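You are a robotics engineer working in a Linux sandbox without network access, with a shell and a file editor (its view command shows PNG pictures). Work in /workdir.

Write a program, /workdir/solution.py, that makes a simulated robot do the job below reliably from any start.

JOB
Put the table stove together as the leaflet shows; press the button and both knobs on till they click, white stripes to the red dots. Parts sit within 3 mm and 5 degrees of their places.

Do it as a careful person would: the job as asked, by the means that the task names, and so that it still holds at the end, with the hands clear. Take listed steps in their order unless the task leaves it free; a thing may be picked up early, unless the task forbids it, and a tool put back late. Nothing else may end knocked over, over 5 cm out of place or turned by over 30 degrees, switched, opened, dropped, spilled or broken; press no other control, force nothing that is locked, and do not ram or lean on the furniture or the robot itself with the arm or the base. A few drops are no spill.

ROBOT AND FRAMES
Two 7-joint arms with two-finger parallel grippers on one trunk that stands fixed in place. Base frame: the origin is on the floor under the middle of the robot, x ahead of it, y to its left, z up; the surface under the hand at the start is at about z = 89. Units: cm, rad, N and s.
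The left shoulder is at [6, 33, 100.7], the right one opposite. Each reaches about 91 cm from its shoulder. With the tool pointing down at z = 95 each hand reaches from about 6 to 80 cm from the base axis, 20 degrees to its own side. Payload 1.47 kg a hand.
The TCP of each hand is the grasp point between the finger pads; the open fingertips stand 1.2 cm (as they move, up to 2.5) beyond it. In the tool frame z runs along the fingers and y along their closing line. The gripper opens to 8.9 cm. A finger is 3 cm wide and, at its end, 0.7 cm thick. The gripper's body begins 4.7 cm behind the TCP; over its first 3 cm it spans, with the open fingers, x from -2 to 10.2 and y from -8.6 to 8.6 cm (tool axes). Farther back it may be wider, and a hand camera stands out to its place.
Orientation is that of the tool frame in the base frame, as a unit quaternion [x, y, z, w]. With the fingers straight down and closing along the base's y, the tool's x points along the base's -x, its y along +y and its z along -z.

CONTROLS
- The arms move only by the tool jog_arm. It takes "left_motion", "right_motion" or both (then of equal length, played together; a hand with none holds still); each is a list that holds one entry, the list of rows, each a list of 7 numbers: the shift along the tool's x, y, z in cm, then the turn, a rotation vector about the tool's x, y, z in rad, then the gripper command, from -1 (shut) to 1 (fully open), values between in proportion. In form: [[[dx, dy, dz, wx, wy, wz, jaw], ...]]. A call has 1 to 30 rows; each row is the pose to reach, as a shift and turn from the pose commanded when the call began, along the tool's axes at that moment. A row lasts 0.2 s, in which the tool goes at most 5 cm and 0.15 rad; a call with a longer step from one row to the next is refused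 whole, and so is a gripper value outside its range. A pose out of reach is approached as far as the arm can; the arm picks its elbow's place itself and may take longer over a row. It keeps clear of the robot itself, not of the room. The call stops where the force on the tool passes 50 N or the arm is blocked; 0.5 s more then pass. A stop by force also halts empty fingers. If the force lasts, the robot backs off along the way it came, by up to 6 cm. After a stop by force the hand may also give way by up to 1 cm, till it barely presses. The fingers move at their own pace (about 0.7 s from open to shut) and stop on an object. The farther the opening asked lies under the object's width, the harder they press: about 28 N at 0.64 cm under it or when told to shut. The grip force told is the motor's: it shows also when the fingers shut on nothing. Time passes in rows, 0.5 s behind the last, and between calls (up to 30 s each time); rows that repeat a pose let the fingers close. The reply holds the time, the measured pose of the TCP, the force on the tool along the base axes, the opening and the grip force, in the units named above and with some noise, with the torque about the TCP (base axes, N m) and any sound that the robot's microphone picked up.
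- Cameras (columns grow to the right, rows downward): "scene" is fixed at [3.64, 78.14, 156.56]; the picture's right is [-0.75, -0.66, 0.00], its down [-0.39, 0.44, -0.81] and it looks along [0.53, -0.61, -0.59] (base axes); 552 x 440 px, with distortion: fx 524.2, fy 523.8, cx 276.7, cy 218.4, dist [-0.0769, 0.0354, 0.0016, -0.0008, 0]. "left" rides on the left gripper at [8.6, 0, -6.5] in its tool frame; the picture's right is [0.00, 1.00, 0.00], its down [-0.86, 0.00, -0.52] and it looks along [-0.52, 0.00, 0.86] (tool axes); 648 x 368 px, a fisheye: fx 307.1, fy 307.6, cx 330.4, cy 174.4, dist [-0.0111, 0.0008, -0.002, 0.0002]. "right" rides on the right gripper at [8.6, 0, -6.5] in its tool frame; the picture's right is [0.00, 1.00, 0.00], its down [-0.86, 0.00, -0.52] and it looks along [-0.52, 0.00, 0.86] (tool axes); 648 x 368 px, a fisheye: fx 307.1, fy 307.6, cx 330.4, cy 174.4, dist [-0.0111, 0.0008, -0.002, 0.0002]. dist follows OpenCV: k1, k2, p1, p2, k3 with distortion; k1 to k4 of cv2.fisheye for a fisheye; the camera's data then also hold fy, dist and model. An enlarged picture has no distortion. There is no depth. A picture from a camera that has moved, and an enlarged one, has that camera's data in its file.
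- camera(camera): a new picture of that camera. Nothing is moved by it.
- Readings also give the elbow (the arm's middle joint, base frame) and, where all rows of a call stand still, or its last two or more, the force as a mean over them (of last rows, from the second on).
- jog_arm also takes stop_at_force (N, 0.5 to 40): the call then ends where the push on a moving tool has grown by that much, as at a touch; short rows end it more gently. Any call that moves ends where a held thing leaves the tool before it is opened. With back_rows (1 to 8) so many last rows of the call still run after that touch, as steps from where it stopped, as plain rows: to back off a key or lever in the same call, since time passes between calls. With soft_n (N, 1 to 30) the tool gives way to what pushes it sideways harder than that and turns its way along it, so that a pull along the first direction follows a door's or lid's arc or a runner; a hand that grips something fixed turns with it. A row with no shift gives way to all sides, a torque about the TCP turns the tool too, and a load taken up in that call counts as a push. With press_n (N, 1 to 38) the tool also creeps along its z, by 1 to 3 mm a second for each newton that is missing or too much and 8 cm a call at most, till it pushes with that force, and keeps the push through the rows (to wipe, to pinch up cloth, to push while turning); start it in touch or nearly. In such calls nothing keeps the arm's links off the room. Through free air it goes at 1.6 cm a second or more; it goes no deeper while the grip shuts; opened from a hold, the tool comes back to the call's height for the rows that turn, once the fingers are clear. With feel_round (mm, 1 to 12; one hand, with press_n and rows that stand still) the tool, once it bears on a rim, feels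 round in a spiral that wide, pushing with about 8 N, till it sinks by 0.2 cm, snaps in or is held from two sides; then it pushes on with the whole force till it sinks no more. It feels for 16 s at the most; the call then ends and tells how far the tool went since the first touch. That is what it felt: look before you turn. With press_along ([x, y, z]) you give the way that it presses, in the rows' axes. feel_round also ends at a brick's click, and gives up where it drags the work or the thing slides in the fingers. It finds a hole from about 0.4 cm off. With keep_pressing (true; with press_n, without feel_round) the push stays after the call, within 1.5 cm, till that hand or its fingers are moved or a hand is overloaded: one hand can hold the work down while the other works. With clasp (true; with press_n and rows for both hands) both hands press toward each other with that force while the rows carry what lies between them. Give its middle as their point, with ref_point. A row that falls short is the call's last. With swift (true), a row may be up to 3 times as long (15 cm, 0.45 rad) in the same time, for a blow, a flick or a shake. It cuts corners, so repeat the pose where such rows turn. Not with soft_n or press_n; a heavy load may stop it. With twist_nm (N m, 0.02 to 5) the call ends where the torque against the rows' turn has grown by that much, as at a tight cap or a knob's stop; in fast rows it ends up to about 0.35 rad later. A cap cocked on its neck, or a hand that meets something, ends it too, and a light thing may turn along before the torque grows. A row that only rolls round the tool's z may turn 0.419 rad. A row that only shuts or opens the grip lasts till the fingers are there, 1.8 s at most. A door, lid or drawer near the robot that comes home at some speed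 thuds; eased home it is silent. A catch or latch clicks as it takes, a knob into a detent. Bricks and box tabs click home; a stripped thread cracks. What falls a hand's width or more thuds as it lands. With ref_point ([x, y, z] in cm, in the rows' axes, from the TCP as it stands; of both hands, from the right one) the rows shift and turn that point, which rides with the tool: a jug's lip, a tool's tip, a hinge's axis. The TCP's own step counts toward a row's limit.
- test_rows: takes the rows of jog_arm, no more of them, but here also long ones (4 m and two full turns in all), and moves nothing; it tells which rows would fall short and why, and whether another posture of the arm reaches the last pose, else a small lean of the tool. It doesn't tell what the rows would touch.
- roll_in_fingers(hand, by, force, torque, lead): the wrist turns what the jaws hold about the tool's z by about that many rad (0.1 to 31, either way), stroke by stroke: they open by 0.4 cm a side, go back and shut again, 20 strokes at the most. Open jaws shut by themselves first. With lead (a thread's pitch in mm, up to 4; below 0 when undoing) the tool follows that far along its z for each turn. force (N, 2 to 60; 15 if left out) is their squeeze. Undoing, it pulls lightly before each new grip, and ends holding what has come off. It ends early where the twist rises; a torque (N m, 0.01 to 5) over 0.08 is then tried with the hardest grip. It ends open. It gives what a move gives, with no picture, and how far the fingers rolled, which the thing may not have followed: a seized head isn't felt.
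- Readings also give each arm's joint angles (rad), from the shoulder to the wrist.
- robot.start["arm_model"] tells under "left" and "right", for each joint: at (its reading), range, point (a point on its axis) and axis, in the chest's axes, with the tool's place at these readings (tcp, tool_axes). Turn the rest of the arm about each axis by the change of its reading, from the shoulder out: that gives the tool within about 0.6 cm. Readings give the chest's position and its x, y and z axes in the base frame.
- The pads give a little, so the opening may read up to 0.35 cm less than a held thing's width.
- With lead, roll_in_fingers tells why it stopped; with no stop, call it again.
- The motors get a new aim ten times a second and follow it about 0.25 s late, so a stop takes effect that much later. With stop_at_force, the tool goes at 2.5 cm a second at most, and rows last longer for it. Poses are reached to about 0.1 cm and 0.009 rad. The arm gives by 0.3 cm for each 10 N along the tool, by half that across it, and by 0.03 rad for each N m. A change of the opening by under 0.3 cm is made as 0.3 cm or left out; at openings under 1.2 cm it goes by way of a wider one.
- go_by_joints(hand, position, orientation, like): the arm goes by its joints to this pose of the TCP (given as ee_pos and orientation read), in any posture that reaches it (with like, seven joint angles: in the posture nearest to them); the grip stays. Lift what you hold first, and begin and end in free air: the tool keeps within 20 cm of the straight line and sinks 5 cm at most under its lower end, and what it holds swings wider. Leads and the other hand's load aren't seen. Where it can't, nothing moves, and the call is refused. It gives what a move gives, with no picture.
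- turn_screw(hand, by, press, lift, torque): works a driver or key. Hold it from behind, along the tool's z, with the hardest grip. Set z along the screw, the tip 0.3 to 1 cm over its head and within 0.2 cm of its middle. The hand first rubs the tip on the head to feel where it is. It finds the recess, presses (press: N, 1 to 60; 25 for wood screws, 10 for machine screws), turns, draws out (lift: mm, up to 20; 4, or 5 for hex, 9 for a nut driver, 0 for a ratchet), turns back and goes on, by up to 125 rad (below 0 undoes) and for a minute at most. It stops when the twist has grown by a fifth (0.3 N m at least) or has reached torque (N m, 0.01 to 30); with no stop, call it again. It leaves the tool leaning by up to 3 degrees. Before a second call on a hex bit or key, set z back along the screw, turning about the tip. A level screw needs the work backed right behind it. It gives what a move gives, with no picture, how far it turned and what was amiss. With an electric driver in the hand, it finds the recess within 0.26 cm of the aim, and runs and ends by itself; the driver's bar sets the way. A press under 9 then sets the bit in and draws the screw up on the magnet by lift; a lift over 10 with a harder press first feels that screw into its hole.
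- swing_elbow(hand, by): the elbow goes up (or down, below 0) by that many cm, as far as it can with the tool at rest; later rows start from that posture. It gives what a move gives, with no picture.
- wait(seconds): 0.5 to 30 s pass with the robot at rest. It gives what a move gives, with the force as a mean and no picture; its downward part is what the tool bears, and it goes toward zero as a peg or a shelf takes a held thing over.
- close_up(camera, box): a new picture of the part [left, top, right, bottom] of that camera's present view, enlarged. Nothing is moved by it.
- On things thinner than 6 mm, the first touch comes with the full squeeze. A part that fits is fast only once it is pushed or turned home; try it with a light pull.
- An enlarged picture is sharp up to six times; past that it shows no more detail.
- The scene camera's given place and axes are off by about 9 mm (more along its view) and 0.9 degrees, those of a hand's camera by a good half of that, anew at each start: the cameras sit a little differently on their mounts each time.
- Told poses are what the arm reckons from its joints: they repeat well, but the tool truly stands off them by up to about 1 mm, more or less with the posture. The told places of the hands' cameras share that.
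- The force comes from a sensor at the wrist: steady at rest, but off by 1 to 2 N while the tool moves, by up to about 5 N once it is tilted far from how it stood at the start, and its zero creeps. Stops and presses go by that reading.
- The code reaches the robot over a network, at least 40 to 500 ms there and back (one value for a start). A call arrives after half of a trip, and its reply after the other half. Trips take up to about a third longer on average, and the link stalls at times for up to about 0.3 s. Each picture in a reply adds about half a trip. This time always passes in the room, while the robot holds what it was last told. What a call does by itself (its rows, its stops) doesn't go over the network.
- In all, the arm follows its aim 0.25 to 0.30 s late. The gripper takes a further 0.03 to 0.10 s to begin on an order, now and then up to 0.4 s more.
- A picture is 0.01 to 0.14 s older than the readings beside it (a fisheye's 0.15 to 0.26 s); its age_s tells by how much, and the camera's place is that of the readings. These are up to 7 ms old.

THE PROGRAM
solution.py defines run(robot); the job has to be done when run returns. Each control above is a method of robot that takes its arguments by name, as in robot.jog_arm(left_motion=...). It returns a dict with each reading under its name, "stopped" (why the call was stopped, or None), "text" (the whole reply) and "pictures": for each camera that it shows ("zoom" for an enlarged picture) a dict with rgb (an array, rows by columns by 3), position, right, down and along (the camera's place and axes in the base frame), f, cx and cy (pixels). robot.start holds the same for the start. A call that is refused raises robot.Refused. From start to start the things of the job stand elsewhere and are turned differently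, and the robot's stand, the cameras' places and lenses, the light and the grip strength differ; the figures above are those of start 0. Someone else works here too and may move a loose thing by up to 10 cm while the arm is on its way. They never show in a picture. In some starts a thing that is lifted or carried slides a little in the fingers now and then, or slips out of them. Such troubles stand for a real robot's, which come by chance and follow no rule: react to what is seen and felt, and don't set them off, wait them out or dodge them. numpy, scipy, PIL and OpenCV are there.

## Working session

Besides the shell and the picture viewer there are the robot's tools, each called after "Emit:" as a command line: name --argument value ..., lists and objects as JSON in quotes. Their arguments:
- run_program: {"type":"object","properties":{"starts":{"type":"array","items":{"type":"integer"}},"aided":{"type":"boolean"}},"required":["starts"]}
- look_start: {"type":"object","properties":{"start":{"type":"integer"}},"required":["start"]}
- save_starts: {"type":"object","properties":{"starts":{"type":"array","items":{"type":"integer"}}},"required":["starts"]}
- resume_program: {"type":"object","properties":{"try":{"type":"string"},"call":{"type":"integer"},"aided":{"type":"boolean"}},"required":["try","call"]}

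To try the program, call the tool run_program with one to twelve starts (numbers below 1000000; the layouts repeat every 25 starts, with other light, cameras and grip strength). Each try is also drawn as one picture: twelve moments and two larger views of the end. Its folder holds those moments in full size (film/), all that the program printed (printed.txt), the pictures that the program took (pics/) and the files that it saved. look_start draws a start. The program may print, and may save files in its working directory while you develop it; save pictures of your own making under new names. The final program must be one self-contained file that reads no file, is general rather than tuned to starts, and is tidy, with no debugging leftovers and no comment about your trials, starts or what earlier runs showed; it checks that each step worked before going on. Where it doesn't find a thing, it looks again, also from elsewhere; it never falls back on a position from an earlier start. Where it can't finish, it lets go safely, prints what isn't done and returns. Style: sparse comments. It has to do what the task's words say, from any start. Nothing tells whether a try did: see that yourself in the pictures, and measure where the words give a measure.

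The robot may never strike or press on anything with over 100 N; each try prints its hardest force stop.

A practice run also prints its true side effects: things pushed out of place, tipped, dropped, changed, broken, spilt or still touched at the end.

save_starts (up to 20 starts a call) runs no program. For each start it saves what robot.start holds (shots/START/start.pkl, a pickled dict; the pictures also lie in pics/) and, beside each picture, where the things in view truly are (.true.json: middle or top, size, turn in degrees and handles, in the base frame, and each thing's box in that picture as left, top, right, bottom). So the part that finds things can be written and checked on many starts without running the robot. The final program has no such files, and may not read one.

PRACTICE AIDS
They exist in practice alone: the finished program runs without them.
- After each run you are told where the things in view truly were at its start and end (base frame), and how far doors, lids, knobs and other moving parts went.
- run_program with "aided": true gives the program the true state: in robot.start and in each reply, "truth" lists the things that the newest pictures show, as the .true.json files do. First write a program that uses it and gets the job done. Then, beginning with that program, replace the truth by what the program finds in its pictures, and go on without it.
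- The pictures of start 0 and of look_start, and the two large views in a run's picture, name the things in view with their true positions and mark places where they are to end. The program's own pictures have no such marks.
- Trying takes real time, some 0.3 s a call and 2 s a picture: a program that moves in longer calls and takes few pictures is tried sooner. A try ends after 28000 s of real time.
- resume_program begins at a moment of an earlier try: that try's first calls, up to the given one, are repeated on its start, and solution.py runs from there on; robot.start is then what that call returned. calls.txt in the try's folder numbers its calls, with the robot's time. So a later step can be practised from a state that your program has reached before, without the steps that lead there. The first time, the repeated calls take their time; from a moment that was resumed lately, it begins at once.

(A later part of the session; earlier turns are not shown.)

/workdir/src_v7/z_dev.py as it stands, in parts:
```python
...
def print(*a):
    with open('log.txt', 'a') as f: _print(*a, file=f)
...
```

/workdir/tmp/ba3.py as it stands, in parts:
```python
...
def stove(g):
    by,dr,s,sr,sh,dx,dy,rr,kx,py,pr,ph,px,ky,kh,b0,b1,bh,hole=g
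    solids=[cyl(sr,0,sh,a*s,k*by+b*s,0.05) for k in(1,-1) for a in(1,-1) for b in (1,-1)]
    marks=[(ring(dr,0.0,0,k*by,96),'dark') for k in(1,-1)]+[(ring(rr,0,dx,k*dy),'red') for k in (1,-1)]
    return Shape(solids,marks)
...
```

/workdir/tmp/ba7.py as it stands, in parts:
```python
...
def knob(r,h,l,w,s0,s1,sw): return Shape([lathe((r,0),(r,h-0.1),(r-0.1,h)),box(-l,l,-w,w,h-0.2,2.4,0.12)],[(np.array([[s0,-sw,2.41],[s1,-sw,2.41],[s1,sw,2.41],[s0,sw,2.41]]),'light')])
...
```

Emit:
run_program --starts '[66,67,68,69,70,190]'

```text
start 66: the program ran to its end; ended at 556 s after 356 calls; force stops 0; side effects: none; picture: runs/042_start66/film.png
truly, at the start (base frame, cm): table stove middle [57.6, 4.9, 92.6], turned -86.0 degrees; brass mixing tube middle [39.8, 43.1, 90.5], turned -89.0 degrees; large burner crown middle [47.3, 42.6, 90.9], turned -89.0 degrees; large burner lid middle [47.5, 33.0, 90.1], turned -89.0 degrees; stove grate middle [65.0, 38.0, 92.0], turned -155.0 degrees; brass mixing tube middle [38.1, -21.9, 90.5], turned -33.0 degrees; small burner crown middle [47.8, -25.5, 90.9], turned -88.0 degrees; small burner lid middle [48.1, -35.1, 90.1], turned -88.0 degrees; stove grate middle [66.5, -33.1, 91.8], turned 83.0 degrees; stove knob middle [40.0, 32.1, 90.6], turned -89.0 degrees; stove knob middle [40.6, -36.1, 90.6], turned -88.0 degrees; igniter button middle [40.4, -30.3, 90.1], turned -88.0 degrees; grey stove parts tray middle [53.4, 37.9, 89.5], turned -89.0 degrees
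truly, at the end (base frame, cm): table stove middle [57.6, 4.9, 92.6], turned -86.0 degrees; large burner crown middle [59.3, 14.9, 96.5], turned -56.0 degrees; large burner lid middle [59.3, 14.8, 98.1], turned -85.0 degrees; stove grate middle [59.4, 14.8, 97.6], turned -176.0 degrees; small burner crown middle [60.6, -4.7, 96.5], turned -69.0 degrees; small burner lid middle [60.6, -4.7, 98.1], turned -54.0 degrees; stove grate middle [60.6, -4.7, 97.6], turned 94.0 degrees; stove knob middle [47.2, 9.7, 96.2], turned -86.0 degrees; stove knob middle [47.9, -1.1, 96.2], turned -86.0 degrees; igniter button middle [46.7, 18.2, 95.8], turned -69.0 degrees; grey stove parts tray middle [53.4, 37.9, 89.5], turned -89.0 degrees; white stove parts tray middle [53.9, -30.1, 89.5], turned -88.0 degrees; table stove leaflet middle [87.8, -8.1, 102.3], turned -92.0 degrees
All parts are on.

start 67: the program ran to its end; ended at 647 s after 372 calls; force stops 0; side effects: none; picture: runs/042_start67/film.png
truly, at the start (base frame, cm): table stove middle [62.0, 9.2, 92.6], turned -93.0 degrees; brass mixing tube middle [48.5, 46.9, 90.5], turned -81.0 degrees; large burner crown middle [56.0, 47.4, 90.9], turned -81.0 degrees; large burner lid middle [57.0, 39.5, 90.1], turned -159.0 degrees; stove grate middle [71.2, 43.4, 92.0], turned -167.0 degrees; brass mixing tube middle [45.2, -16.6, 90.5], turned 102.0 degrees; small burner crown middle [52.6, -17.4, 90.9], turned 160.0 degrees; small burner lid middle [54.1, -29.5, 90.1], turned -90.0 degrees; stove grate middle [76.6, -26.2, 91.8], turned -27.0 degrees; stove knob middle [50.1, 36.1, 90.6], turned -81.0 degrees; stove knob middle [46.6, -30.2, 90.6], turned -90.0 degrees; igniter button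 middle [46.5, -24.4, 90.1], turned -90.0 degrees; white stove parts tray middle [60.0, -24.7, 89.5], turned -90.0 degrees
truly, at the end (base frame, cm): table stove middle [62.0, 9.2, 92.6], turned -93.0 degrees; large burner crown middle [64.8, 18.9, 96.5], turned -160.0 degrees; large burner lid middle [64.8, 18.9, 98.1], turned -147.0 degrees; stove grate middle [64.8, 18.9, 97.6], turned 177.0 degrees; small burner crown middle [63.8, -0.8, 96.5], turned 157.0 degrees; small burner lid middle [63.7, -0.8, 98.1], turned -63.0 degrees; stove grate middle [63.8, -0.7, 97.6], turned -3.0 degrees; stove knob middle [52.2, 15.1, 96.2], turned -93.0 degrees; stove knob middle [51.6, 4.3, 96.2], turned -93.0 degrees; igniter button middle [52.6, 23.7, 95.8], turned -61.0 degrees; grey stove parts tray middle [62.7, 43.5, 89.5], turned -81.0 degrees; white stove parts tray middle [60.0, -24.7, 89.5], turned -90.0 degrees
All parts are on.

start 68: the program ran to its end; ended at 788 s after 434 calls; force stops 0; side effects: none; picture: runs/042_start68/film.png
truly, at the start (base frame, cm): table stove middle [55.4, -5.0, 92.6], turned 3.0 degrees; brass mixing tube middle [41.2, 30.9, 90.5], turned -95.0 degrees; large burner crown middle [48.6, 29.6, 90.9], turned -95.0 degrees; large burner lid middle [47.0, 18.1, 90.1], turned -5.0 degrees; stove grate middle [71.1, 26.2, 91.8], turned 75.0 degrees; brass mixing tube middle [41.6, -37.3, 90.5], turned -83.0 degrees; small burner crown middle [50.8, -24.7, 90.5], turned 47.0 degrees; small burner lid middle [50.2, -46.7, 90.1], turned -83.0 degrees; stove grate middle [70.0, -41.3, 91.8], turned -48.0 degrees; stove knob middle [40.3, 20.0, 90.6], turned -95.0 degrees; stove knob middle [42.8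, -48.3, 90.6], turned -83.0 degrees; igniter button middle [42.2, -42.5, 90.1], turned -83.0 degrees
truly, at the end (base frame, cm): table stove middle [55.4, -5.0, 92.6], turned 3.0 degrees; large burner crown middle [45.5, -3.3, 96.5], turned -62.0 degrees; large burner lid middle [45.5, -3.2, 98.1], turned -32.0 degrees; stove grate middle [45.5, -3.3, 97.6], turned 3.0 degrees; small burner crown middle [65.1, -2.1, 96.5], turned 5.0 degrees; small burner lid middle [65.1, -2.1, 98.1], turned -5.0 degrees; stove grate middle [65.1, -2.2, 97.6], turned 3.0 degrees; stove knob middle [61.3, -14.8, 96.2], turned 3.0 degrees; stove knob middle [50.6, -15.4, 96.2], turned 3.0 degrees; igniter button middle [42.0, -15.9, 95.8], turned 9.0 degrees; white stove parts tray middle [55.6, -41.3, 89.5], turned -83.0 degrees; grey stove parts tray middle [54.3, 24.3, 89.5], turned -95.0 degrees
All parts are on.

start 69: the program ran to its end; ended at 577 s after 353 calls; force stops 0; side effects: none; picture: runs/042_start69/film.png
truly, at the start (base frame, cm): table stove middle [63.0, 13.7, 92.6], turned -83.0 degrees; brass mixing tube middle [46.1, 52.7, 90.5], turned -90.0 degrees; large burner crown middle [53.6, 52.0, 90.9], turned -90.0 degrees; large burner lid middle [59.9, 41.4, 90.1], turned 61.0 degrees; stove grate middle [75.1, 49.0, 91.8], turned -93.0 degrees; brass mixing tube middle [49.1, -12.9, 90.5], turned -15.0 degrees; small burner crown middle [55.8, -12.7, 90.9], turned -66.0 degrees; small burner lid middle [54.5, -23.8, 90.1], turned -90.0 degrees; stove grate middle [75.3, -22.9, 91.8], turned -89.0 degrees; stove knob middle [46.1, 41.7, 90.6], turned -90.0 degrees; stove knob middle [47.0, -24.5, 90.6], turned -90.0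 degrees; igniter button middle [47.0, -18.7, 90.1], turned -90.0 degrees; grey stove parts tray middle [59.6, 47.2, 89.5], turned -90.0 degrees
truly, at the end (base frame, cm): table stove middle [63.0, 13.7, 92.6], turned -83.0 degrees; large burner crown middle [64.2, 23.7, 96.5], turned -39.0 degrees; large burner lid middle [64.2, 23.7, 98.1], turned 128.0 degrees; stove grate middle [64.2, 23.7, 97.6], turned -83.0 degrees; small burner crown middle [66.4, 4.2, 96.5], turned -89.0 degrees; small burner lid middle [66.5, 4.2, 98.1], turned -69.0 degrees; stove grate middle [66.4, 4.2, 97.6], turned -83.0 degrees; stove knob middle [52.3, 17.9, 96.2], turned -83.0 degrees; stove knob middle [53.6, 7.2, 96.2], turned -84.0 degrees; igniter button middle [51.4, 26.4, 95.8], turned -51.0 degrees; grey stove parts tray middle [59.6, 47.2, 89.5], turned -90.0 degrees; white stove parts tray middle [60.5, -19.0, 89.5], turned -90.0 degrees
All parts are on.

start 70: the program ran to its end; ended at 760 s after 411 calls; force stops 0; side effects: none; picture: runs/042_start70/film.png
truly, at the start (base frame, cm): table stove middle [55.3, 13.6, 92.6], turned 6.0 degrees; brass mixing tube middle [42.3, 52.0, 90.5], turned -89.0 degrees; large burner crown middle [49.8, 51.5, 90.9], turned -89.0 degrees; large burner lid middle [53.8, 42.3, 90.1], turned 4.0 degrees; stove grate middle [69.5, 50.2, 91.8], turned 120.0 degrees; brass mixing tube middle [71.0, -7.6, 90.1], turned -19.0 degrees; small burner crown middle [59.3, -17.2, 90.9], turned -147.0 degrees; small burner lid middle [49.5, -23.8, 90.1], turned -90.0 degrees; stove grate middle [73.3, -19.9, 91.8], turned -5.0 degrees; stove knob middle [42.6, 41.0, 90.6], turned -89.0 degrees; stove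 knob middle [42.0, -24.5, 90.6], turned -90.0 degrees; igniter button middle [42.0, -18.7, 90.1], turned -90.0 degrees
truly, at the end (base frame, cm): table stove middle [55.3, 13.6, 92.6], turned 6.0 degrees; large burner crown middle [45.3, 14.9, 96.5], turned -143.0 degrees; large burner lid middle [45.3, 14.8, 98.1], turned 39.0 degrees; stove grate middle [45.3, 14.9, 97.6], turned 96.0 degrees; small burner crown middle [64.9, 16.8, 96.5], turned -111.0 degrees; small burner lid middle [64.9, 16.8, 98.1], turned -54.0 degrees; stove grate middle [64.8, 16.9, 97.6], turned 6.0 degrees; stove knob middle [61.6, 4.0, 96.2], turned 6.0 degrees; stove knob middle [50.9, 3.0, 96.2], turned 6.0 degrees; igniter button middle [42.3, 2.1, 95.8], turned -20.0 degrees; grey stove parts tray middle [55.9, 46.8, 89.5], turned -89.0 degrees; white stove parts tray middle [55.5, -19.0, 89.5], turned -90.0 degrees
All parts are on.

start 190: the program ran to its end; ended at 866 s after 410 calls; force stops 0; side effects: none; picture: runs/042_start190/film.png
truly, at the start (base frame, cm): table stove middle [60.4, -0.6, 92.6], turned 83.0 degrees; brass mixing tube middle [49.8, 37.6, 90.5], turned -86.0 degrees; large burner crown middle [57.3, 37.5, 90.9], turned -86.0 degrees; large burner lid middle [57.4, 29.5, 90.1], turned -55.0 degrees; stove grate middle [73.5, 35.5, 91.8], turned 70.0 degrees; brass mixing tube middle [52.3, -28.2, 90.5], turned -111.0 degrees; small burner crown middle [57.1, -29.5, 90.9], turned -90.0 degrees; small burner lid middle [57.1, -39.1, 90.1], turned -90.0 degrees; stove grate middle [70.3, -37.8, 92.0], turned -98.0 degrees; stove knob middle [50.6, 26.6, 90.6], turned -86.0 degrees; stove knob middle [49.6, -39.8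, 90.6], turned -90.0 degrees; igniter button middle [49.6, -34.0, 90.1], turned -90.0 degrees; grey stove parts tray middle [63.7, 33.1, 89.5], turned -86.0 degrees; white stove parts tray middle [63.1, -34.4, 89.5], turned -90.0 degrees
truly, at the end (base frame, cm): table stove middle [60.4, -0.6, 92.6], turned 83.0 degrees; large burner crown middle [57.0, -10.1, 96.5], turned -33.0 degrees; large burner lid middle [57.0, -10.1, 98.1], turned -62.0 degrees; stove grate middle [59.3, 9.5, 97.6], turned 83.0 degrees; small burner crown middle [59.3, 9.4, 96.5], turned -52.0 degrees; small burner lid middle [59.3, 9.4, 98.1], turned -21.0 degrees; stove grate middle [57.0, -10.1, 97.6], turned -97.0 degrees; stove knob middle [71.1, 3.6, 96.2], turned 83.0 degrees; stove knob middle [69.8, -7.1, 96.2], turned 83.0 degrees; igniter button middle [68.8, -15.7, 95.8], turned -80.0 degrees; grey stove parts tray middle [63.7, 33.1, 89.5], turned -86.0 degrees; white stove parts tray middle [63.1, -34.4, 89.5], turned -90.0 degrees
All parts are on.
```

View /workdir/runs/042_start68/film.png

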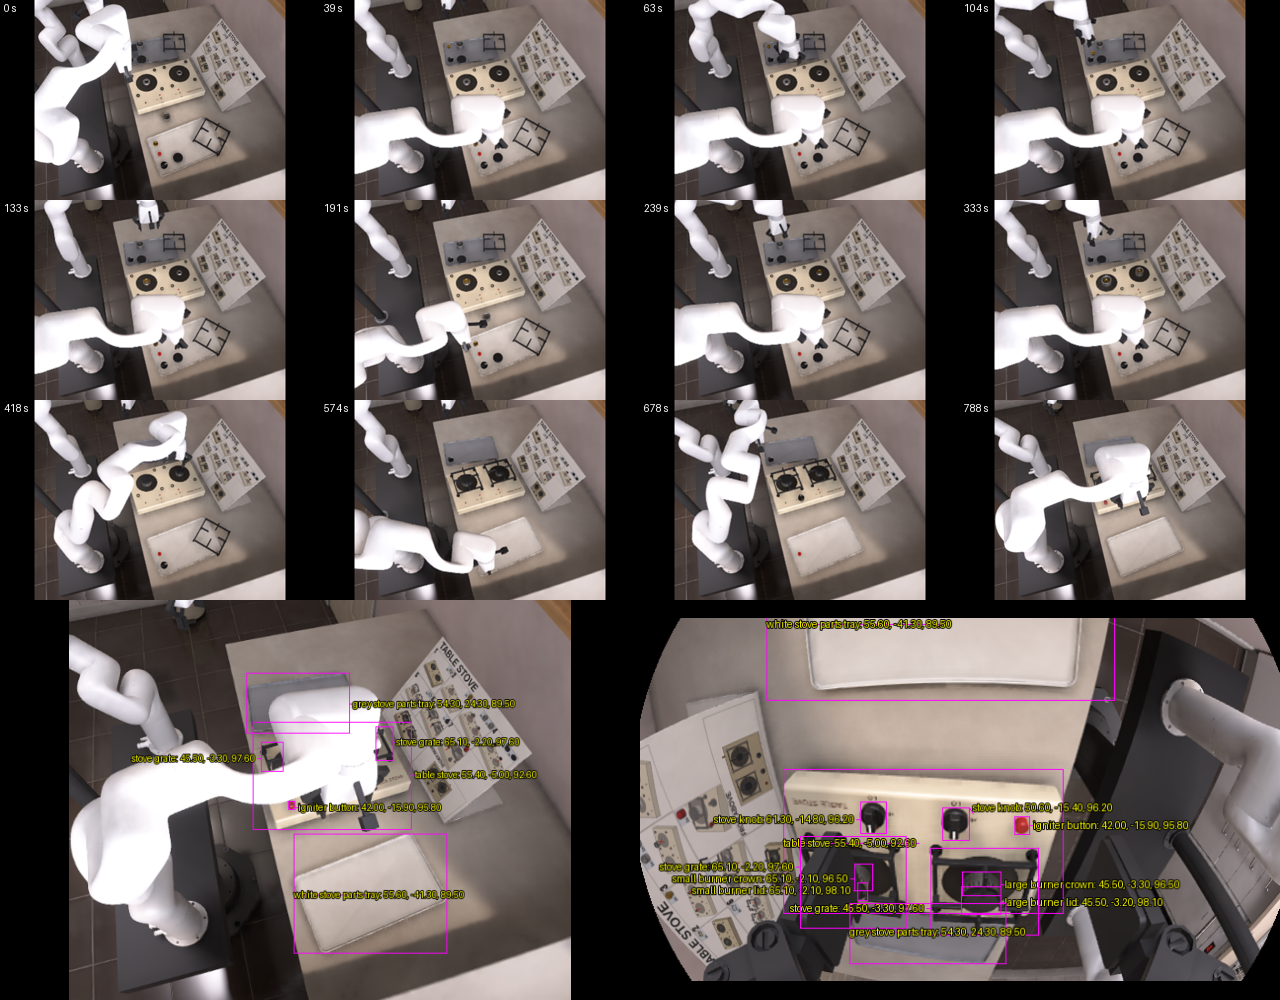

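```bash
cd /workdir; ls runs/042_start68 runs/042_start68/film | head -30; cat runs/042*/printed.txt
```

```text
runs/042_start68:
calls.txt
film
film.png
pics
printed.txt
solution.py

runs/042_start68/film:
00_0s.png
01_39s.png
02_63s.png
03_104s.png
04_133s.png
05_191s.png
06_239s.png
07_333s.png
08_418s.png
09_574s.png
10_678s.png
11_788s.png
All parts are on.
All parts are on.
All parts are on.
All parts are on.
All parts are on.
All parts are on.
```

Emit:
run_program --starts '[71,72,73,74,87,88]'

```text
start 71: the program ran to its end; ended at 552 s after 359 calls; force stops 0; side effects: none; picture: runs/043_start71/film.png
truly, at the start (base frame, cm): table stove middle [63.5, 8.4, 92.6], turned -86.0 degrees; brass mixing tube middle [49.2, 46.7, 90.5], turned -84.0 degrees; large burner crown middle [56.8, 46.7, 90.9], turned -84.0 degrees; large burner lid middle [56.7, 34.9, 90.2], turned 95.0 degrees; stove grate middle [72.1, 44.8, 91.8], turned 40.0 degrees; brass mixing tube middle [45.8, -16.3, 90.5], turned -163.0 degrees; small burner crown middle [54.7, -22.0, 90.9], turned -118.0 degrees; small burner lid middle [54.5, -28.8, 90.1], turned -90.0 degrees; stove grate middle [71.3, -27.8, 91.8], turned 78.0 degrees; stove knob middle [50.3, 35.8, 90.6], turned -84.0 degrees; stove knob middle [47.0, -29.5, 90.6], turned -90.0 degrees; igniter button middle [47.0, -23.7, 90.1], turned -90.0 degrees
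truly, at the end (base frame, cm): table stove middle [63.5, 8.4, 92.6], turned -86.0 degrees; large burner crown middle [65.1, 18.3, 96.5], turned -36.0 degrees; large burner lid middle [65.2, 18.3, 98.1], turned 129.0 degrees; stove grate middle [65.1, 18.3, 97.6], turned 4.0 degrees; small burner crown middle [66.5, -1.2, 96.5], turned -129.0 degrees; small burner lid middle [66.6, -1.3, 98.1], turned -56.0 degrees; stove grate middle [66.5, -1.2, 97.6], turned 94.0 degrees; stove knob middle [53.0, 13.0, 96.2], turned -86.0 degrees; stove knob middle [53.8, 2.3, 96.2], turned -86.0 degrees; igniter button middle [52.4, 21.6, 95.8], turned -69.0 degrees; grey stove parts tray middle [63.2, 42.6, 89.5], turned -84.0 degrees; white stove parts tray middle [60.5, -24.0, 89.5], turned -90.0 degrees
All parts are on.

start 72: the program ran to its end; ended at 592 s after 377 calls; force stops 0; side effects: none; picture: runs/043_start72/film.png
truly, at the start (base frame, cm): table stove middle [66.3, 9.2, 92.6], turned -81.0 degrees; brass mixing tube middle [57.0, 47.5, 90.5], turned -90.0 degrees; large burner crown middle [64.5, 46.8, 90.9], turned -90.0 degrees; large burner lid middle [64.3, 39.2, 90.1], turned 99.0 degrees; stove grate middle [81.1, 45.3, 91.8], turned -75.0 degrees; brass mixing tube middle [58.9, -16.1, 90.5], turned 116.0 degrees; small burner crown middle [65.6, -19.5, 90.9], turned -88.0 degrees; small burner lid middle [65.9, -29.1, 90.1], turned -88.0 degrees; stove grate middle [87.3, -25.7, 91.8], turned 35.0 degrees; stove knob middle [57.0, 36.5, 90.6], turned -90.0 degrees; stove knob middle [58.4, -30.0, 90.6], turned -88.0 degrees; igniter button middle [58.2, -24.2, 90.1], turned -88.0 degrees
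truly, at the end (base frame, cm): table stove middle [66.3, 9.2, 92.6], turned -81.0 degrees; large burner crown middle [67.1, 19.3, 96.5], turned -156.0 degrees; large burner lid middle [67.2, 19.3, 98.1], turned 123.0 degrees; stove grate middle [67.1, 19.3, 97.6], turned -81.0 degrees; small burner crown middle [70.0, -0.1, 96.5], turned -80.0 degrees; small burner lid middle [70.0, -0.2, 98.1], turned -20.0 degrees; stove grate middle [70.1, -0.1, 97.6], turned 8.0 degrees; stove knob middle [55.5, 13.1, 96.2], turned -81.0 degrees; stove knob middle [57.1, 2.4, 96.2], turned -82.0 degrees; igniter button middle [54.3, 21.6, 95.8], turned -63.0 degrees; grey stove parts tray middle [70.5, 42.0, 89.5], turned -90.0 degrees; white stove parts tray middle [71.7, -24.1, 89.5], turned -88.0 degrees
grate on the stove's left: the left hand stopped short: stopped in row 6 (left hand): the held thing left the tool; the commanded pose is now the measured one
All parts are on.

start 73: the program ran to its end; ended at 587 s after 356 calls; force stops 0; side effects: none; picture: runs/043_start73/film.png
truly, at the start (base frame, cm): table stove middle [57.1, 0.2, 92.6], turned -93.0 degrees; brass mixing tube middle [48.5, 38.9, 90.5], turned -92.0 degrees; large burner crown middle [55.9, 38.0, 90.9], turned -92.0 degrees; large burner lid middle [58.0, 29.7, 90.1], turned -35.0 degrees; stove grate middle [75.3, 36.1, 91.8], turned -64.0 degrees; brass mixing tube middle [47.3, -26.9, 90.5], turned -17.0 degrees; small burner crown middle [54.9, -28.3, 90.9], turned -9.0 degrees; small burner lid middle [54.6, -39.7, 90.1], turned -89.0 degrees; stove grate middle [76.3, -37.1, 91.8], turned -36.0 degrees; stove knob middle [48.1, 28.0, 90.6], turned -92.0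 degrees; stove knob middle [47.2, -40.5, 90.6], turned -89.0 degrees; igniter button middle [47.0, -34.7, 90.1], turned -89.0 degrees; grey stove parts tray middle [61.8, 33.0, 89.5], turned -92.0 degrees; white stove parts tray middle [60.6, -34.7, 89.5], turned -89.0 degrees
truly, at the end (base frame, cm): table stove middle [57.1, 0.2, 92.6], turned -93.0 degrees; large burner crown middle [59.9, 9.9, 96.5], turned -125.0 degrees; large burner lid middle [59.9, 9.9, 98.1], turned 22.0 degrees; stove grate middle [59.9, 9.9, 97.6], turned -93.0 degrees; small burner crown middle [58.9, -9.7, 96.5], turned 19.0 degrees; small burner lid middle [58.9, -9.7, 98.1], turned -16.0 degrees; stove grate middle [58.9, -9.8, 97.6], turned -3.0 degrees; stove knob middle [47.3, 6.1, 96.2], turned -93.0 degrees; stove knob middle [46.7, -4.7, 96.2], turned -93.0 degrees; igniter button middle [47.7, 14.7, 95.8], turned -77.0 degrees; grey stove parts tray middle [61.8, 33.0, 89.5], turned -92.0 degrees; white stove parts tray middle [60.6, -34.7, 89.5], turned -89.0 degrees
All parts are on.

start 74: the program ran to its end; ended at 709 s after 386 calls; force stops 0; side effects: none; picture: runs/043_start74/film.png
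truly, at the start (base frame, cm): table stove middle [66.8, 10.2, 92.6], turned -92.0 degrees; brass mixing tube middle [52.2, 47.5, 90.5], turned -89.0 degrees; large burner crown middle [59.7, 46.9, 90.9], turned -89.0 degrees; large burner lid middle [59.9, 37.3, 90.1], turned -89.0 degrees; stove grate middle [82.1, 42.4, 91.8], turned 177.0 degrees; brass mixing tube middle [53.3, -20.6, 90.5], turned -94.0 degrees; small burner crown middle [60.8, -21.8, 90.9], turned -94.0 degrees; small burner lid middle [60.2, -31.4, 90.1], turned -94.0 degrees; stove grate middle [82.1, -27.6, 91.8], turned 153.0 degrees; stove knob middle [52.4, 36.5, 90.6], turned -89.0 degrees; stove knob middle [52.7, -31.6, 90.6], turned -94.0 degrees; igniter button middle [53.0, -25.8, 90.1], turned -94.0 degrees
truly, at the end (base frame, cm): table stove middle [66.8, 10.2, 92.6], turned -92.0 degrees; large burner crown middle [69.5, 19.8, 96.5], turned -121.0 degrees; large burner lid middle [69.5, 19.8, 98.1], turned 15.0 degrees; stove grate middle [69.6, 19.9, 97.6], turned 178.0 degrees; small burner crown middle [68.7, 0.3, 96.5], turned -82.0 degrees; small burner lid middle [68.7, 0.4, 98.1], turned -21.0 degrees; stove grate middle [68.8, 0.3, 97.6], turned 178.0 degrees; stove knob middle [56.9, 16.0, 96.2], turned -93.0 degrees; stove knob middle [56.5, 5.2, 96.2], turned -92.0 degrees; igniter button middle [57.3, 24.6, 95.8], turned -65.0 degrees; grey stove parts tray middle [65.8, 42.2, 89.5], turned -89.0 degrees; white stove parts tray middle [66.5, -26.9, 89.5], turned -93.0 degrees
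tube on the stove's right: the right hand stopped short: stopped in row 6 (right hand): the held thing left the tool; the commanded pose is now the measured one
All parts are on.

start 87: the program ran to its end; ended at 591 s after 347 calls; force stops 0; side effects: none; picture: runs/043_start87/film.png
truly, at the start (base frame, cm): table stove middle [59.1, 14.4, 92.6], turned -93.0 degrees; brass mixing tube middle [48.2, 53.5, 90.5], turned -90.0 degrees; large burner crown middle [55.7, 52.9, 90.9], turned -90.0 degrees; large burner lid middle [55.8, 43.3, 90.1], turned -90.0 degrees; stove grate middle [73.3, 51.0, 91.8], turned 128.0 degrees; brass mixing tube middle [46.4, -10.5, 90.5], turned 72.0 degrees; small burner crown middle [55.3, -17.0, 90.9], turned -156.0 degrees; small burner lid middle [54.5, -23.8, 90.1], turned -90.0 degrees; stove grate middle [68.5, -19.0, 92.0], turned -90.0 degrees; stove knob middle [48.3, 42.5, 90.6], turned -90.0 degrees; stove knob middle [47.0, -24.5, 90.6], turned -90.0 degrees; igniter button middle [47.0, -18.7, 90.1], turned -90.0 degrees
truly, at the end (base frame, cm): table stove middle [59.1, 14.4, 92.6], turned -93.0 degrees; large burner crown middle [61.9, 24.0, 96.5], turned -108.0 degrees; large burner lid middle [61.9, 24.0, 98.1], turned -48.0 degrees; stove grate middle [62.0, 24.1, 97.6], turned 87.0 degrees; small burner crown middle [60.8, 4.5, 96.5], turned -160.0 degrees; small burner lid middle [60.9, 4.4, 98.1], turned -3.0 degrees; stove grate middle [60.8, 4.5, 97.6], turned -93.0 degrees; stove knob middle [49.3, 20.4, 96.2], turned -93.0 degrees; stove knob middle [48.7, 9.6, 96.2], turned -93.0 degrees; igniter button middle [49.8, 28.9, 95.8], turned -48.0 degrees; grey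 stove parts tray middle [61.8, 48.1, 89.5], turned -90.0 degrees; white stove parts tray middle [60.5, -19.0, 89.5], turned -90.0 degrees
All parts are on.

start 88: the program ran to its end; ended at 570 s after 356 calls; force stops 0; side effects: none; picture: runs/043_start88/film.png
truly, at the start (base frame, cm): table stove middle [69.8, 14.0, 92.6], turned -98.0 degrees; brass mixing tube middle [52.0, 52.5, 90.5], turned -90.0 degrees; large burner crown middle [59.5, 51.8, 90.9], turned -90.0 degrees; large burner lid middle [59.4, 43.7, 90.1], turned 79.0 degrees; stove grate middle [82.2, 50.8, 91.8], turned 50.0 degrees; brass mixing tube middle [63.0, -17.7, 90.5], turned -10.0 degrees; small burner crown middle [58.0, -12.3, 90.9], turned -179.0 degrees; small burner lid middle [59.5, -23.8, 90.1], turned -90.0 degrees; stove grate middle [77.0, -20.1, 91.8], turned 139.0 degrees; stove knob middle [52.0, 41.5, 90.6], turned -90.0 degrees; stove knob middle [52.0, -24.5, 90.6], turned -90.0 degrees; igniter button middle [52.0, -18.7, 90.1], turned -90.0 degrees
truly, at the end (base frame, cm): table stove middle [69.8, 14.0, 92.6], turned -98.0 degrees; large burner crown middle [73.4, 23.3, 96.5], turned -143.0 degrees; large burner lid middle [73.5, 23.4, 98.1], turned 26.0 degrees; stove grate middle [73.5, 23.4, 97.6], turned -8.0 degrees; small burner crown middle [70.6, 3.9, 96.5], turned -153.0 degrees; small burner lid middle [70.7, 3.9, 98.1], turned -68.0 degrees; stove grate middle [70.6, 3.9, 97.6], turned 82.0 degrees; stove knob middle [60.5, 20.7, 96.2], turned -98.0 degrees; stove knob middle [59.0, 10.0, 96.2], turned -98.0 degrees; igniter button middle [61.7, 29.2, 95.8], turned -53.0 degrees; grey stove parts tray middle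 [65.4, 47.0, 89.5], turned -90.0 degrees
All parts are on.
```

```bash
cd /workdir; cat > tmp/meas.py <<'EOF'
import numpy as np,sys
# start: stove(x,y,yaw), large crown, large lid, grate, small crown, small lid, grate, knob(x,y,yaw), knob, button
D={66:[(57.6,4.9,-86),(59.3,14.9),(59.3,14.8),(59.4,14.8,-176),(60.6,-4.7),(60.6,-4.7),(60.6,-4.7,94),(47.2,9.7,-86),(47.9,-1.1,-86),(46.7,18.2)],
67:[(62.0,9.2,-93),(64.8,18.9),(64.8,18.9),(64.8,18.9,177),(63.8,-.8),(63.7,-.8),(63.8,-.7,-3),(52.2,15.1,-93),(51.6,4.3,-93),(52.6,23.7)],
68:[(55.4,-5,3),(45.5,-3.3),(45.5,-3.2),(45.5,-3.3,3),(65.1,-2.1),(65.1,-2.1),(65.1,-2.2,3),(50.6,-15.4,3),(61.3,-14.8,3),(42,-15.9)],
69:[(63,13.7,-83),(64.2,23.7),(64.2,23.7),(64.2,23.7,-83),(66.4,4.2),(66.5,4.2),(66.4,4.2,-83),(52.3,17.9,-83),(53.6,7.2,-84),(51.4,26.4)],
70:[(55.3,13.6,6),(45.3,14.9),(45.3,14.8),(45.3,14.9,96),(64.9,16.8),(64.9,16.8),(64.8,16.9,6),(50.9,3,6),(61.6,4,6),(42.3,2.1)],
190:[(60.4,-.6,83),(57,-10.1),(57,-10.1),(57,-10.1,-97),(59.3,9.4),(59.3,9.4),(59.3,9.5,83),(69.8,-7.1,83),(71.1,3.6,83),(68.8,-15.7)],
71:[(63.5,8.4,-86),(65.1,18.3),(65.2,18.3),(65.1,18.3,4),(66.5,-1.2),(66.6,-1.3),(66.5,-1.2,94),(53,13,-86),(53.8,2.3,-86),(52.4,21.6)],
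72:[(66.3,9.2,-81),(67.1,19.3),(67.2,19.3),(67.1,19.3,-81),(70,-.1),(70,-.2),(70.1,-.1,8),(55.5,13.1,-81),(57.1,2.4,-82),(54.3,21.6)],
73:[(57.1,.2,-93),(59.9,9.9),(59.9,9.9),(59.9,9.9,-93),(58.9,-9.7),(58.9,-9.7),(58.9,-9.8,-3),(47.3,6.1,-93),(46.7,-4.7,-93),(47.7,14.7)],
74:[(66.8,10.2,-92),(69.5,19.8),(69.5,19.8),(69.6,19.9,178),(68.7,.3),(68.7,.4),(68.8,.3,178),(56.9,16,-93),(56.5,5.2,-92),(57.3,24.6)],
87:[(59.1,14.4,-93),(61.9,24),(61.9,24),(62,24.1,87),(60.8,4.5),(60.9,4.4),(60.8,4.5,-93),(49.3,20.4,-93),(48.7,9.6,-93),(49.8,28.9)],
88:[(69.8,14,-98),(73.4,23.3),(73.5,23.4),(73.5,23.4,-8),(70.6,3.9),(70.7,3.9),(70.6,3.9,82),(60.5,20.7,-98),(59,10,-98),(61.7,29.2)]}
S=np.array([(0,9.8)]*3+[(0,-9.8)]*3+[(-12.4,5.4),(-12.4,-5.4),(-12.4,14)])+(2.3,0)
for k,(st,*P) in D.items():
    a=np.radians(st[2]+90); R=np.array([[np.cos(a),-np.sin(a)],[np.sin(a),np.cos(a)]])
    d=[np.linalg.norm((np.array(p[:2])-st[:2])@R-s) for p,s in zip(P,S)]
    y=[abs((P[i][2]-st[2]+m/2)%m-m/2) for i,m in ((2,90),(5,90),(6,360),(7,360))]
    print(k,'worst mm',round(10*max(d),1),'worst deg',max(y))
EOF
python3 tmp/meas.py; ls runs/043_start74/pics | grep png | sed -n 1,60p | tr '\n' ' '
```

```text
66 worst mm 1.9 worst deg 0.0
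67 worst mm 1.3 worst deg 0.0
68 worst mm 1.0 worst deg 0.0
69 worst mm 1.4 worst deg 1.0
70 worst mm 1.7 worst deg 0.0
190 worst mm 1.0 worst deg 0.0
71 worst mm 1.5 worst deg 0.0
72 worst mm 2.3 worst deg 1.0
73 worst mm 0.9 worst deg 0.0
74 worst mm 1.6 worst deg 1.0
87 worst mm 1.0 worst deg 0.0
88 worst mm 1.4 worst deg 0.0
000_left.png 000_right.png 000_scene.png 008_zoom.png 012_zoom.png 017_zoom.png 020_zoom.png 025_zoom.png 032_zoom.png 036_zoom.png 041_zoom.png 045_zoom.png 051_zoom.png 056_left.png 060_zoom.png 065_zoom.png 072_zoom.png 074_zoom.png 075_zoom.png 083_zoom.png 091_right.png 095_zoom.png 099_zoom.png 112_right.png 117_zoom.png 122_zoom.png 128_zoom.png 131_zoom.png 132_zoom.png 139_zoom.png 144_left.png 147_zoom.png 152_zoom.png 158_zoom.png 161_zoom.png 162_zoom.png 169_zoom.png 176_right.png 179_zoom.png 184_zoom.png 189_zoom.png 193_zoom.png 194_zoom.png 201_zoom.png 206_left.png 209_zoom.png 214_zoom.png 219_zoom.png 221_zoom.png 222_zoom.png 229_zoom.png 234_right.png 237_zoom.png 241_zoom.png 246_zoom.png 250_zoom.png 251_zoom.png 257_zoom.png 261_left.png 266_zoom.png 
```

```bash
cd /workdir && cat > tmp/tubes.py <<'EOF'
import glob,sys,cv2,numpy as np,os
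ims=[]
for d in sorted(sum((glob.glob(f'runs/{p}_*') for p in sys.argv[1:]),[])):
    P=sorted(glob.glob(d+'/pics/*.png')); N=[int(os.path.basename(p)[:3]) for p in P]
    C=[P[i] for i in range(5,len(P)-1) if 'zoom' in P[i] and 'zoom' in P[i-1] and 'zoom' in P[i-2] and N[i-1]==N[i-2]+1 and N[i]>N[i-1]+3 and 'zoom' not in P[i+1]][:2]
    for c in C:
        im=cv2.resize(cv2.imread(c),(160,160),interpolation=cv2.INTER_AREA); cv2.putText(im,d.split('start')[1]+' '+os.path.basename(c)[:3],(2,14),0,0.5,(0,255,255),1); ims.append(im)
ims+=[ims[0]*0]*(-len(ims)%8)
cv2.imwrite('tmp/m.png',np.vstack([np.hstack(ims[i:i+8]) for i in range(0,len(ims),8)]))
EOF
python3 tmp/tubes.py 042 043
```

```text
(no output)
```

View /workdir/tmp/m.png

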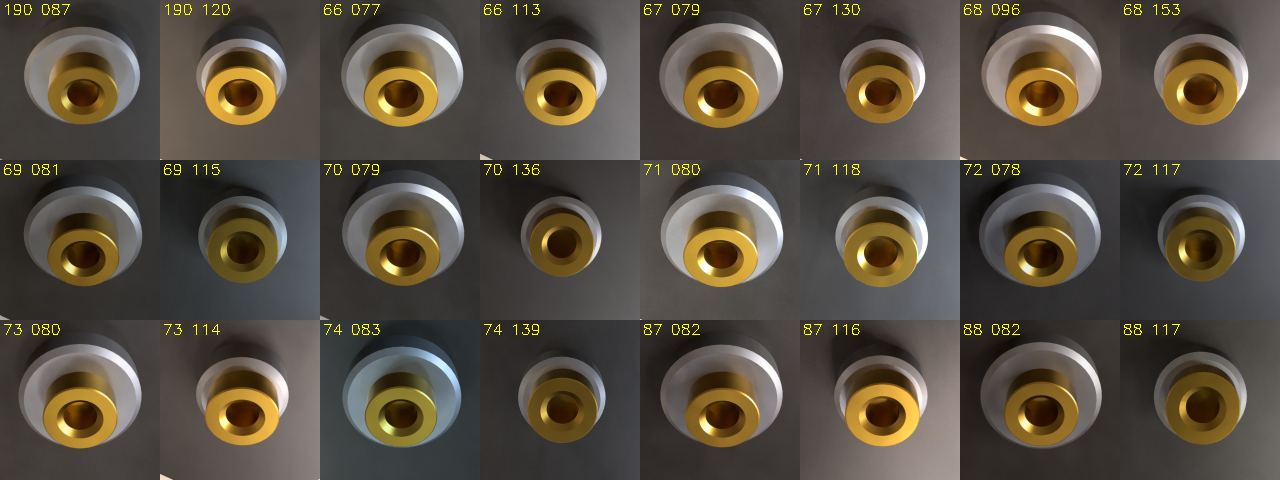

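Emit:
run_program --starts '[89,125,126,127,128,129,130]'

```text
start 89: the program ran to its end; ended at 659 s after 372 calls; force stops 0; side effects: none; picture: runs/044_start89/film.png
truly, at the start (base frame, cm): table stove middle [62.4, 7.7, 92.6], turned -91.0 degrees; brass mixing tube middle [55.4, 48.6, 90.5], turned -88.0 degrees; large burner crown middle [62.9, 48.1, 90.9], turned -88.0 degrees; large burner lid middle [63.2, 38.5, 90.1], turned -88.0 degrees; stove grate middle [80.2, 40.1, 91.8], turned 4.0 degrees; brass mixing tube middle [55.0, -19.6, 90.5], turned -170.0 degrees; small burner crown middle [61.7, -20.4, 90.9], turned -5.0 degrees; small burner lid middle [63.5, -32.2, 90.1], turned -89.0 degrees; stove grate middle [83.5, -27.1, 91.8], turned -4.0 degrees; stove knob middle [55.7, 37.6, 90.6], turned -88.0 degrees; stove knob middle [56.0, -33.0, 90.6], turned -89.0 degrees; igniter button middle [55.9, -27.2, 90.1], turned -89.0 degrees
truly, at the end (base frame, cm): table stove middle [62.4, 7.7, 92.6], turned -91.0 degrees; large burner crown middle [64.8, 17.5, 96.5], turned -119.0 degrees; large burner lid middle [64.9, 17.5, 98.1], turned -59.0 degrees; stove grate middle [64.8, 17.5, 97.6], turned -1.0 degrees; small burner crown middle [64.5, -2.1, 96.5], turned 10.0 degrees; small burner lid middle [64.6, -2.1, 98.1], turned -15.0 degrees; stove grate middle [64.6, -2.1, 97.6], turned -1.0 degrees; stove knob middle [52.3, 13.3, 96.2], turned -90.0 degrees; stove knob middle [52.2, 2.5, 96.2], turned -90.0 degrees; igniter button middle [52.4, 21.9, 95.8], turned -60.0 degrees; grey stove parts tray middle [69.0, 43.5, 89.5], turned -88.0 degrees; white stove parts tray middle [69.4, -27.3, 89.5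], turned -89.0 degrees
All parts are on.

start 125: the program ran to its end; ended at 626 s after 363 calls; force stops 0; side effects: none; picture: runs/044_start125/film.png
truly, at the start (base frame, cm): table stove middle [54.3, 8.6, 92.6], turned -91.0 degrees; brass mixing tube middle [44.4, 46.5, 90.5], turned -90.0 degrees; large burner crown middle [51.9, 45.7, 90.9], turned -90.0 degrees; large burner lid middle [55.1, 36.6, 90.1], turned 111.0 degrees; stove grate middle [72.0, 43.6, 91.8], turned 166.0 degrees; brass mixing tube middle [40.3, -19.3, 90.5], turned -174.0 degrees; small burner crown middle [49.5, -19.2, 90.9], turned -90.0 degrees; small burner lid middle [49.5, -28.8, 90.1], turned -90.0 degrees; stove grate middle [69.9, -26.5, 91.8], turned -159.0 degrees; stove knob middle [44.4, 35.5, 90.6], turned -90.0 degrees; stove knob middle [42.0, -29.5, 90.6], turned -90.0 degrees; igniter button middle [42.0, -23.7, 90.1], turned -90.0 degrees; grey stove parts tray middle [57.9, 40.9, 89.5], turned -90.0 degrees; white stove parts tray middle [55.5, -24.0, 89.5], turned -90.0 degrees
truly, at the end (base frame, cm): table stove middle [54.3, 8.6, 92.6], turned -91.0 degrees; large burner crown middle [56.8, 18.4, 96.5], turned 148.0 degrees; large burner lid middle [56.8, 18.4, 98.1], turned 169.0 degrees; stove grate middle [56.8, 18.4, 97.6], turned 179.0 degrees; small burner crown middle [56.4, -1.2, 96.5], turned -91.0 degrees; small burner lid middle [56.4, -1.2, 98.1], turned -16.0 degrees; stove grate middle [56.4, -1.2, 97.6], turned 179.0 degrees; stove knob middle [44.3, 14.2, 96.2], turned -92.0 degrees; stove knob middle [44.1, 3.4, 96.2], turned -92.0 degrees; igniter button middle [44.5, 22.8, 95.8], turned -75.0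 degrees; grey stove parts tray middle [57.9, 40.9, 89.5], turned -90.0 degrees; white stove parts tray middle [55.5, -24.0, 89.5], turned -90.0 degrees
truly, parts that move: window handle turns from 0 (shut) to 90 (open) degrees: 0 at the start, 0 to 0 on the way, 0 at the end
All parts are on.

start 126: the program ran to its end; ended at 571 s after 356 calls; force stops 0; side effects: none; picture: runs/044_start126/film.png
truly, at the start (base frame, cm): table stove middle [63.9, 9.0, 92.6], turned -86.0 degrees; brass mixing tube middle [52.1, 49.2, 90.5], turned -95.0 degrees; large burner crown middle [59.6, 47.9, 90.9], turned -95.0 degrees; large burner lid middle [58.8, 38.3, 90.1], turned -95.0 degrees; stove grate middle [75.8, 45.1, 91.8], turned -23.0 degrees; brass mixing tube middle [52.8, -19.2, 90.5], turned 106.0 degrees; small burner crown middle [57.9, -20.9, 90.9], turned -84.0 degrees; small burner lid middle [58.9, -30.5, 90.1], turned -84.0 degrees; stove grate middle [82.0, -26.3, 91.8], turned 74.0 degrees; stove knob middle [51.3, 38.2, 90.6], turned -95.0 degrees; stove knob middle [51.5, -31.9, 90.6], turned -84.0 degrees; igniter button middle [50.9, -26.2, 90.1], turned -84.0 degrees
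truly, at the end (base frame, cm): table stove middle [63.9, 9.0, 92.6], turned -86.0 degrees; large burner crown middle [65.5, 19.0, 96.5], turned -120.0 degrees; large burner lid middle [65.5, 19.0, 98.1], turned -60.0 degrees; stove grate middle [65.5, 19.0, 97.6], turned 4.0 degrees; small burner crown middle [66.9, -0.6, 96.5], turned -65.0 degrees; small burner lid middle [66.9, -0.6, 98.1], turned -4.0 degrees; stove grate middle [66.9, -0.6, 97.6], turned 94.0 degrees; stove knob middle [53.4, 13.7, 96.2], turned -86.0 degrees; stove knob middle [54.2, 2.9, 96.2], turned -86.0 degrees; igniter button middle [52.8, 22.3, 95.8], turned -49.0 degrees; grey stove parts tray middle [65.2, 42.6, 89.5], turned -95.0 degrees; white stove parts tray middle [64.3, -25.1, 89.5], turned -84.0 degrees
All parts are on.

start 127: the program ran to its end; ended at 740 s after 359 calls; force stops 0; side effects: none; picture: runs/044_start127/film.png
truly, at the start (base frame, cm): table stove middle [58.0, 9.5, 92.6], turned -94.0 degrees; brass mixing tube middle [40.9, 49.6, 90.5], turned -92.0 degrees; large burner crown middle [48.3, 48.6, 90.9], turned -92.0 degrees; large burner lid middle [49.4, 40.3, 90.1], turned 70.0 degrees; stove grate middle [68.3, 40.1, 91.8], turned -96.0 degrees; brass mixing tube middle [43.1, -18.9, 90.5], turned -88.0 degrees; small burner crown middle [49.2, -18.7, 90.9], turned -17.0 degrees; small burner lid middle [50.9, -28.9, 90.1], turned -88.0 degrees; stove grate middle [69.5, -24.6, 91.8], turned 136.0 degrees; stove knob middle [40.4, 38.6, 90.6], turned -92.0 degrees; stove knob middle [43.4, -29.9, 90.6], turned -88.0 degrees; igniter button middle [43.3, -24.1, 90.1], turned -88.0 degrees
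truly, at the end (base frame, cm): table stove middle [58.0, 9.5, 92.6], turned -94.0 degrees; large burner crown middle [61.1, 19.1, 96.5], turned 128.0 degrees; large burner lid middle [61.0, 19.1, 98.1], turned 36.0 degrees; stove grate middle [61.0, 19.2, 97.6], turned -94.0 degrees; small burner crown middle [59.6, -0.5, 96.5], turned -6.0 degrees; small burner lid middle [59.6, -0.5, 98.1], turned -62.0 degrees; stove grate middle [59.5, -0.5, 97.6], turned 86.0 degrees; stove knob middle [48.4, 15.6, 96.2], turned -94.0 degrees; stove knob middle [47.5, 4.9, 96.2], turned -94.0 degrees; igniter button middle [49.0, 24.2, 95.8], turned -109.0 degrees; grey stove parts tray middle [54.1, 43.5, 89.5], turned -92.0 degrees; white stove parts tray middle [56.8, -23.9, 89.5], turned -88.0 degrees
All parts are on.

start 128: the program ran to its end; ended at 689 s after 358 calls; force stops 0; side effects: none; picture: runs/044_start128/film.png
truly, at the start (base frame, cm): table stove middle [60.7, -6.5, 92.6], turned -90.0 degrees; brass mixing tube middle [46.5, 33.1, 90.5], turned -87.0 degrees; large burner crown middle [54.1, 32.9, 90.9], turned -87.0 degrees; large burner lid middle [55.9, 23.3, 90.1], turned 133.0 degrees; stove grate middle [71.7, 26.3, 91.8], turned 74.0 degrees; brass mixing tube middle [49.9, -34.3, 90.5], turned -70.0 degrees; small burner crown middle [58.5, -37.1, 90.9], turned -85.0 degrees; small burner lid middle [56.7, -46.5, 90.1], turned -85.0 degrees; stove grate middle [70.2, -40.4, 92.0], turned -85.0 degrees; stove knob middle [47.2, 22.1, 90.6], turned -87.0 degrees; stove knob middle [49.3, -47.9, 90.6], turned -85.0 degrees; igniter button middle [48.8, -42.1, 90.1], turned -85.0 degrees; grey stove parts tray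 middle [60.3, 28.4, 89.5], turned -87.0 degrees
truly, at the end (base frame, cm): table stove middle [60.7, -6.5, 92.6], turned -90.0 degrees; large burner crown middle [63.0, 3.3, 96.5], turned -118.0 degrees; large burner lid middle [63.0, 3.3, 98.1], turned 178.0 degrees; stove grate middle [63.1, 3.3, 97.6], turned 90.0 degrees; small burner crown middle [63.0, -16.3, 96.5], turned -70.0 degrees; small burner lid middle [63.0, -16.3, 98.1], turned 5.0 degrees; stove grate middle [62.9, -16.4, 97.6], turned -90.0 degrees; stove knob middle [50.6, -1.1, 96.2], turned -90.0 degrees; stove knob middle [50.6, -11.9, 96.2], turned -90.0 degrees; igniter button middle [50.6, 7.5, 95.8], turned -55.0 degrees; grey stove parts tray middle [60.3, 28.4, 89.5], turned -87.0 degrees; white stove parts tray middle [62.2, -41.1, 89.5], turned -85.0 degrees
All parts are on.

start 129: the program ran to its end; ended at 702 s after 362 calls; force stops 0; side effects: none; picture: runs/044_start129/film.png
truly, at the start (base frame, cm): table stove middle [61.7, 9.6, 92.6], turned -95.0 degrees; brass mixing tube middle [54.7, 49.2, 90.5], turned -91.0 degrees; large burner crown middle [62.2, 48.3, 90.9], turned -91.0 degrees; large burner lid middle [61.9, 38.7, 90.1], turned -91.0 degrees; stove grate middle [78.6, 43.0, 92.0], turned -21.0 degrees; brass mixing tube middle [52.9, -18.8, 90.5], turned -91.0 degrees; small burner crown middle [58.4, -17.9, 90.9], turned 1.0 degrees; small burner lid middle [60.3, -29.1, 90.1], turned -91.0 degrees; stove grate middle [82.5, -25.7, 91.8], turned -45.0 degrees; stove knob middle [54.4, 38.2, 90.6], turned -91.0 degrees; stove knob middle [52.8, -29.8, 90.6], turned -91.0 degrees; igniter button middle [52.9, -24.0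, 90.1], turned -91.0 degrees
truly, at the end (base frame, cm): table stove middle [61.7, 9.6, 92.6], turned -95.0 degrees; large burner crown middle [64.9, 19.2, 96.5], turned -126.0 degrees; large burner lid middle [64.9, 19.2, 98.1], turned -66.0 degrees; stove grate middle [64.9, 19.2, 97.6], turned -5.0 degrees; small burner crown middle [63.1, -0.4, 96.5], turned 11.0 degrees; small burner lid middle [63.2, -0.4, 98.1], turned -20.0 degrees; stove grate middle [63.2, -0.3, 97.6], turned -95.0 degrees; stove knob middle [52.1, 15.9, 96.2], turned -95.0 degrees; stove knob middle [51.2, 5.1, 96.2], turned -95.0 degrees; igniter button middle [52.9, 24.4, 95.8], turned -64.0 degrees; grey stove parts tray middle [68.1, 43.4, 89.5], turned -91.0 degrees; white stove parts tray middle [66.4, -24.4, 89.5], turned -91.0 degrees
All parts are on.

start 130: the program ran to its end; ended at 585 s after 353 calls; force stops 0; side effects: none; picture: runs/044_start130/film.png
truly, at the start (base frame, cm): table stove middle [59.6, 4.3, 92.6], turned -86.0 degrees; brass mixing tube middle [46.6, 41.7, 90.5], turned -90.0 degrees; large burner crown middle [54.1, 41.1, 90.9], turned -90.0 degrees; large burner lid middle [55.3, 32.7, 90.1], turned -178.0 degrees; stove grate middle [76.3, 36.1, 91.8], turned -106.0 degrees; brass mixing tube middle [47.1, -22.5, 90.5], turned -161.0 degrees; small burner crown middle [55.1, -25.8, 90.9], turned -85.0 degrees; small burner lid middle [56.0, -35.3, 90.1], turned -85.0 degrees; stove grate middle [70.4, -30.9, 91.8], turned 30.0 degrees; stove knob middle [46.7, 30.7, 90.6], turned -90.0 degrees; stove knob middle [48.6, -36.7, 90.6], turned -85.0 degrees; igniter button middle [48.1, -31.0, 90.1], turned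 -85.0 degrees; white stove parts tray middle [61.5, -30.0, 89.5], turned -85.0 degrees; grey stove parts tray middle [60.1, 36.3, 89.5], turned -90.0 degrees
truly, at the end (base frame, cm): table stove middle [59.6, 4.3, 92.6], turned -86.0 degrees; large burner crown middle [61.3, 14.3, 96.5], turned -26.0 degrees; large burner lid middle [61.3, 14.3, 98.1], turned -115.0 degrees; stove grate middle [61.3, 14.3, 97.6], turned -86.0 degrees; small burner crown middle [62.6, -5.3, 96.5], turned -66.0 degrees; small burner lid middle [62.5, -5.3, 98.1], turned -5.0 degrees; stove grate middle [62.5, -5.3, 97.6], turned 3.0 degrees; stove knob middle [49.2, 9.1, 96.2], turned -87.0 degrees; stove knob middle [49.9, -1.7, 96.2], turned -86.0 degrees; igniter button middle [48.6, 17.7, 95.8], turned -65.0 degrees; grey stove parts tray middle [60.1, 36.3, 89.5], turned -90.0 degrees; white stove parts tray middle [61.5, -30.0, 89.5], turned -85.0 degrees
All parts are on.
```

```bash
cd /workdir; cmp solution.py tmp/cand3.py && echo same
```

```text
same
```

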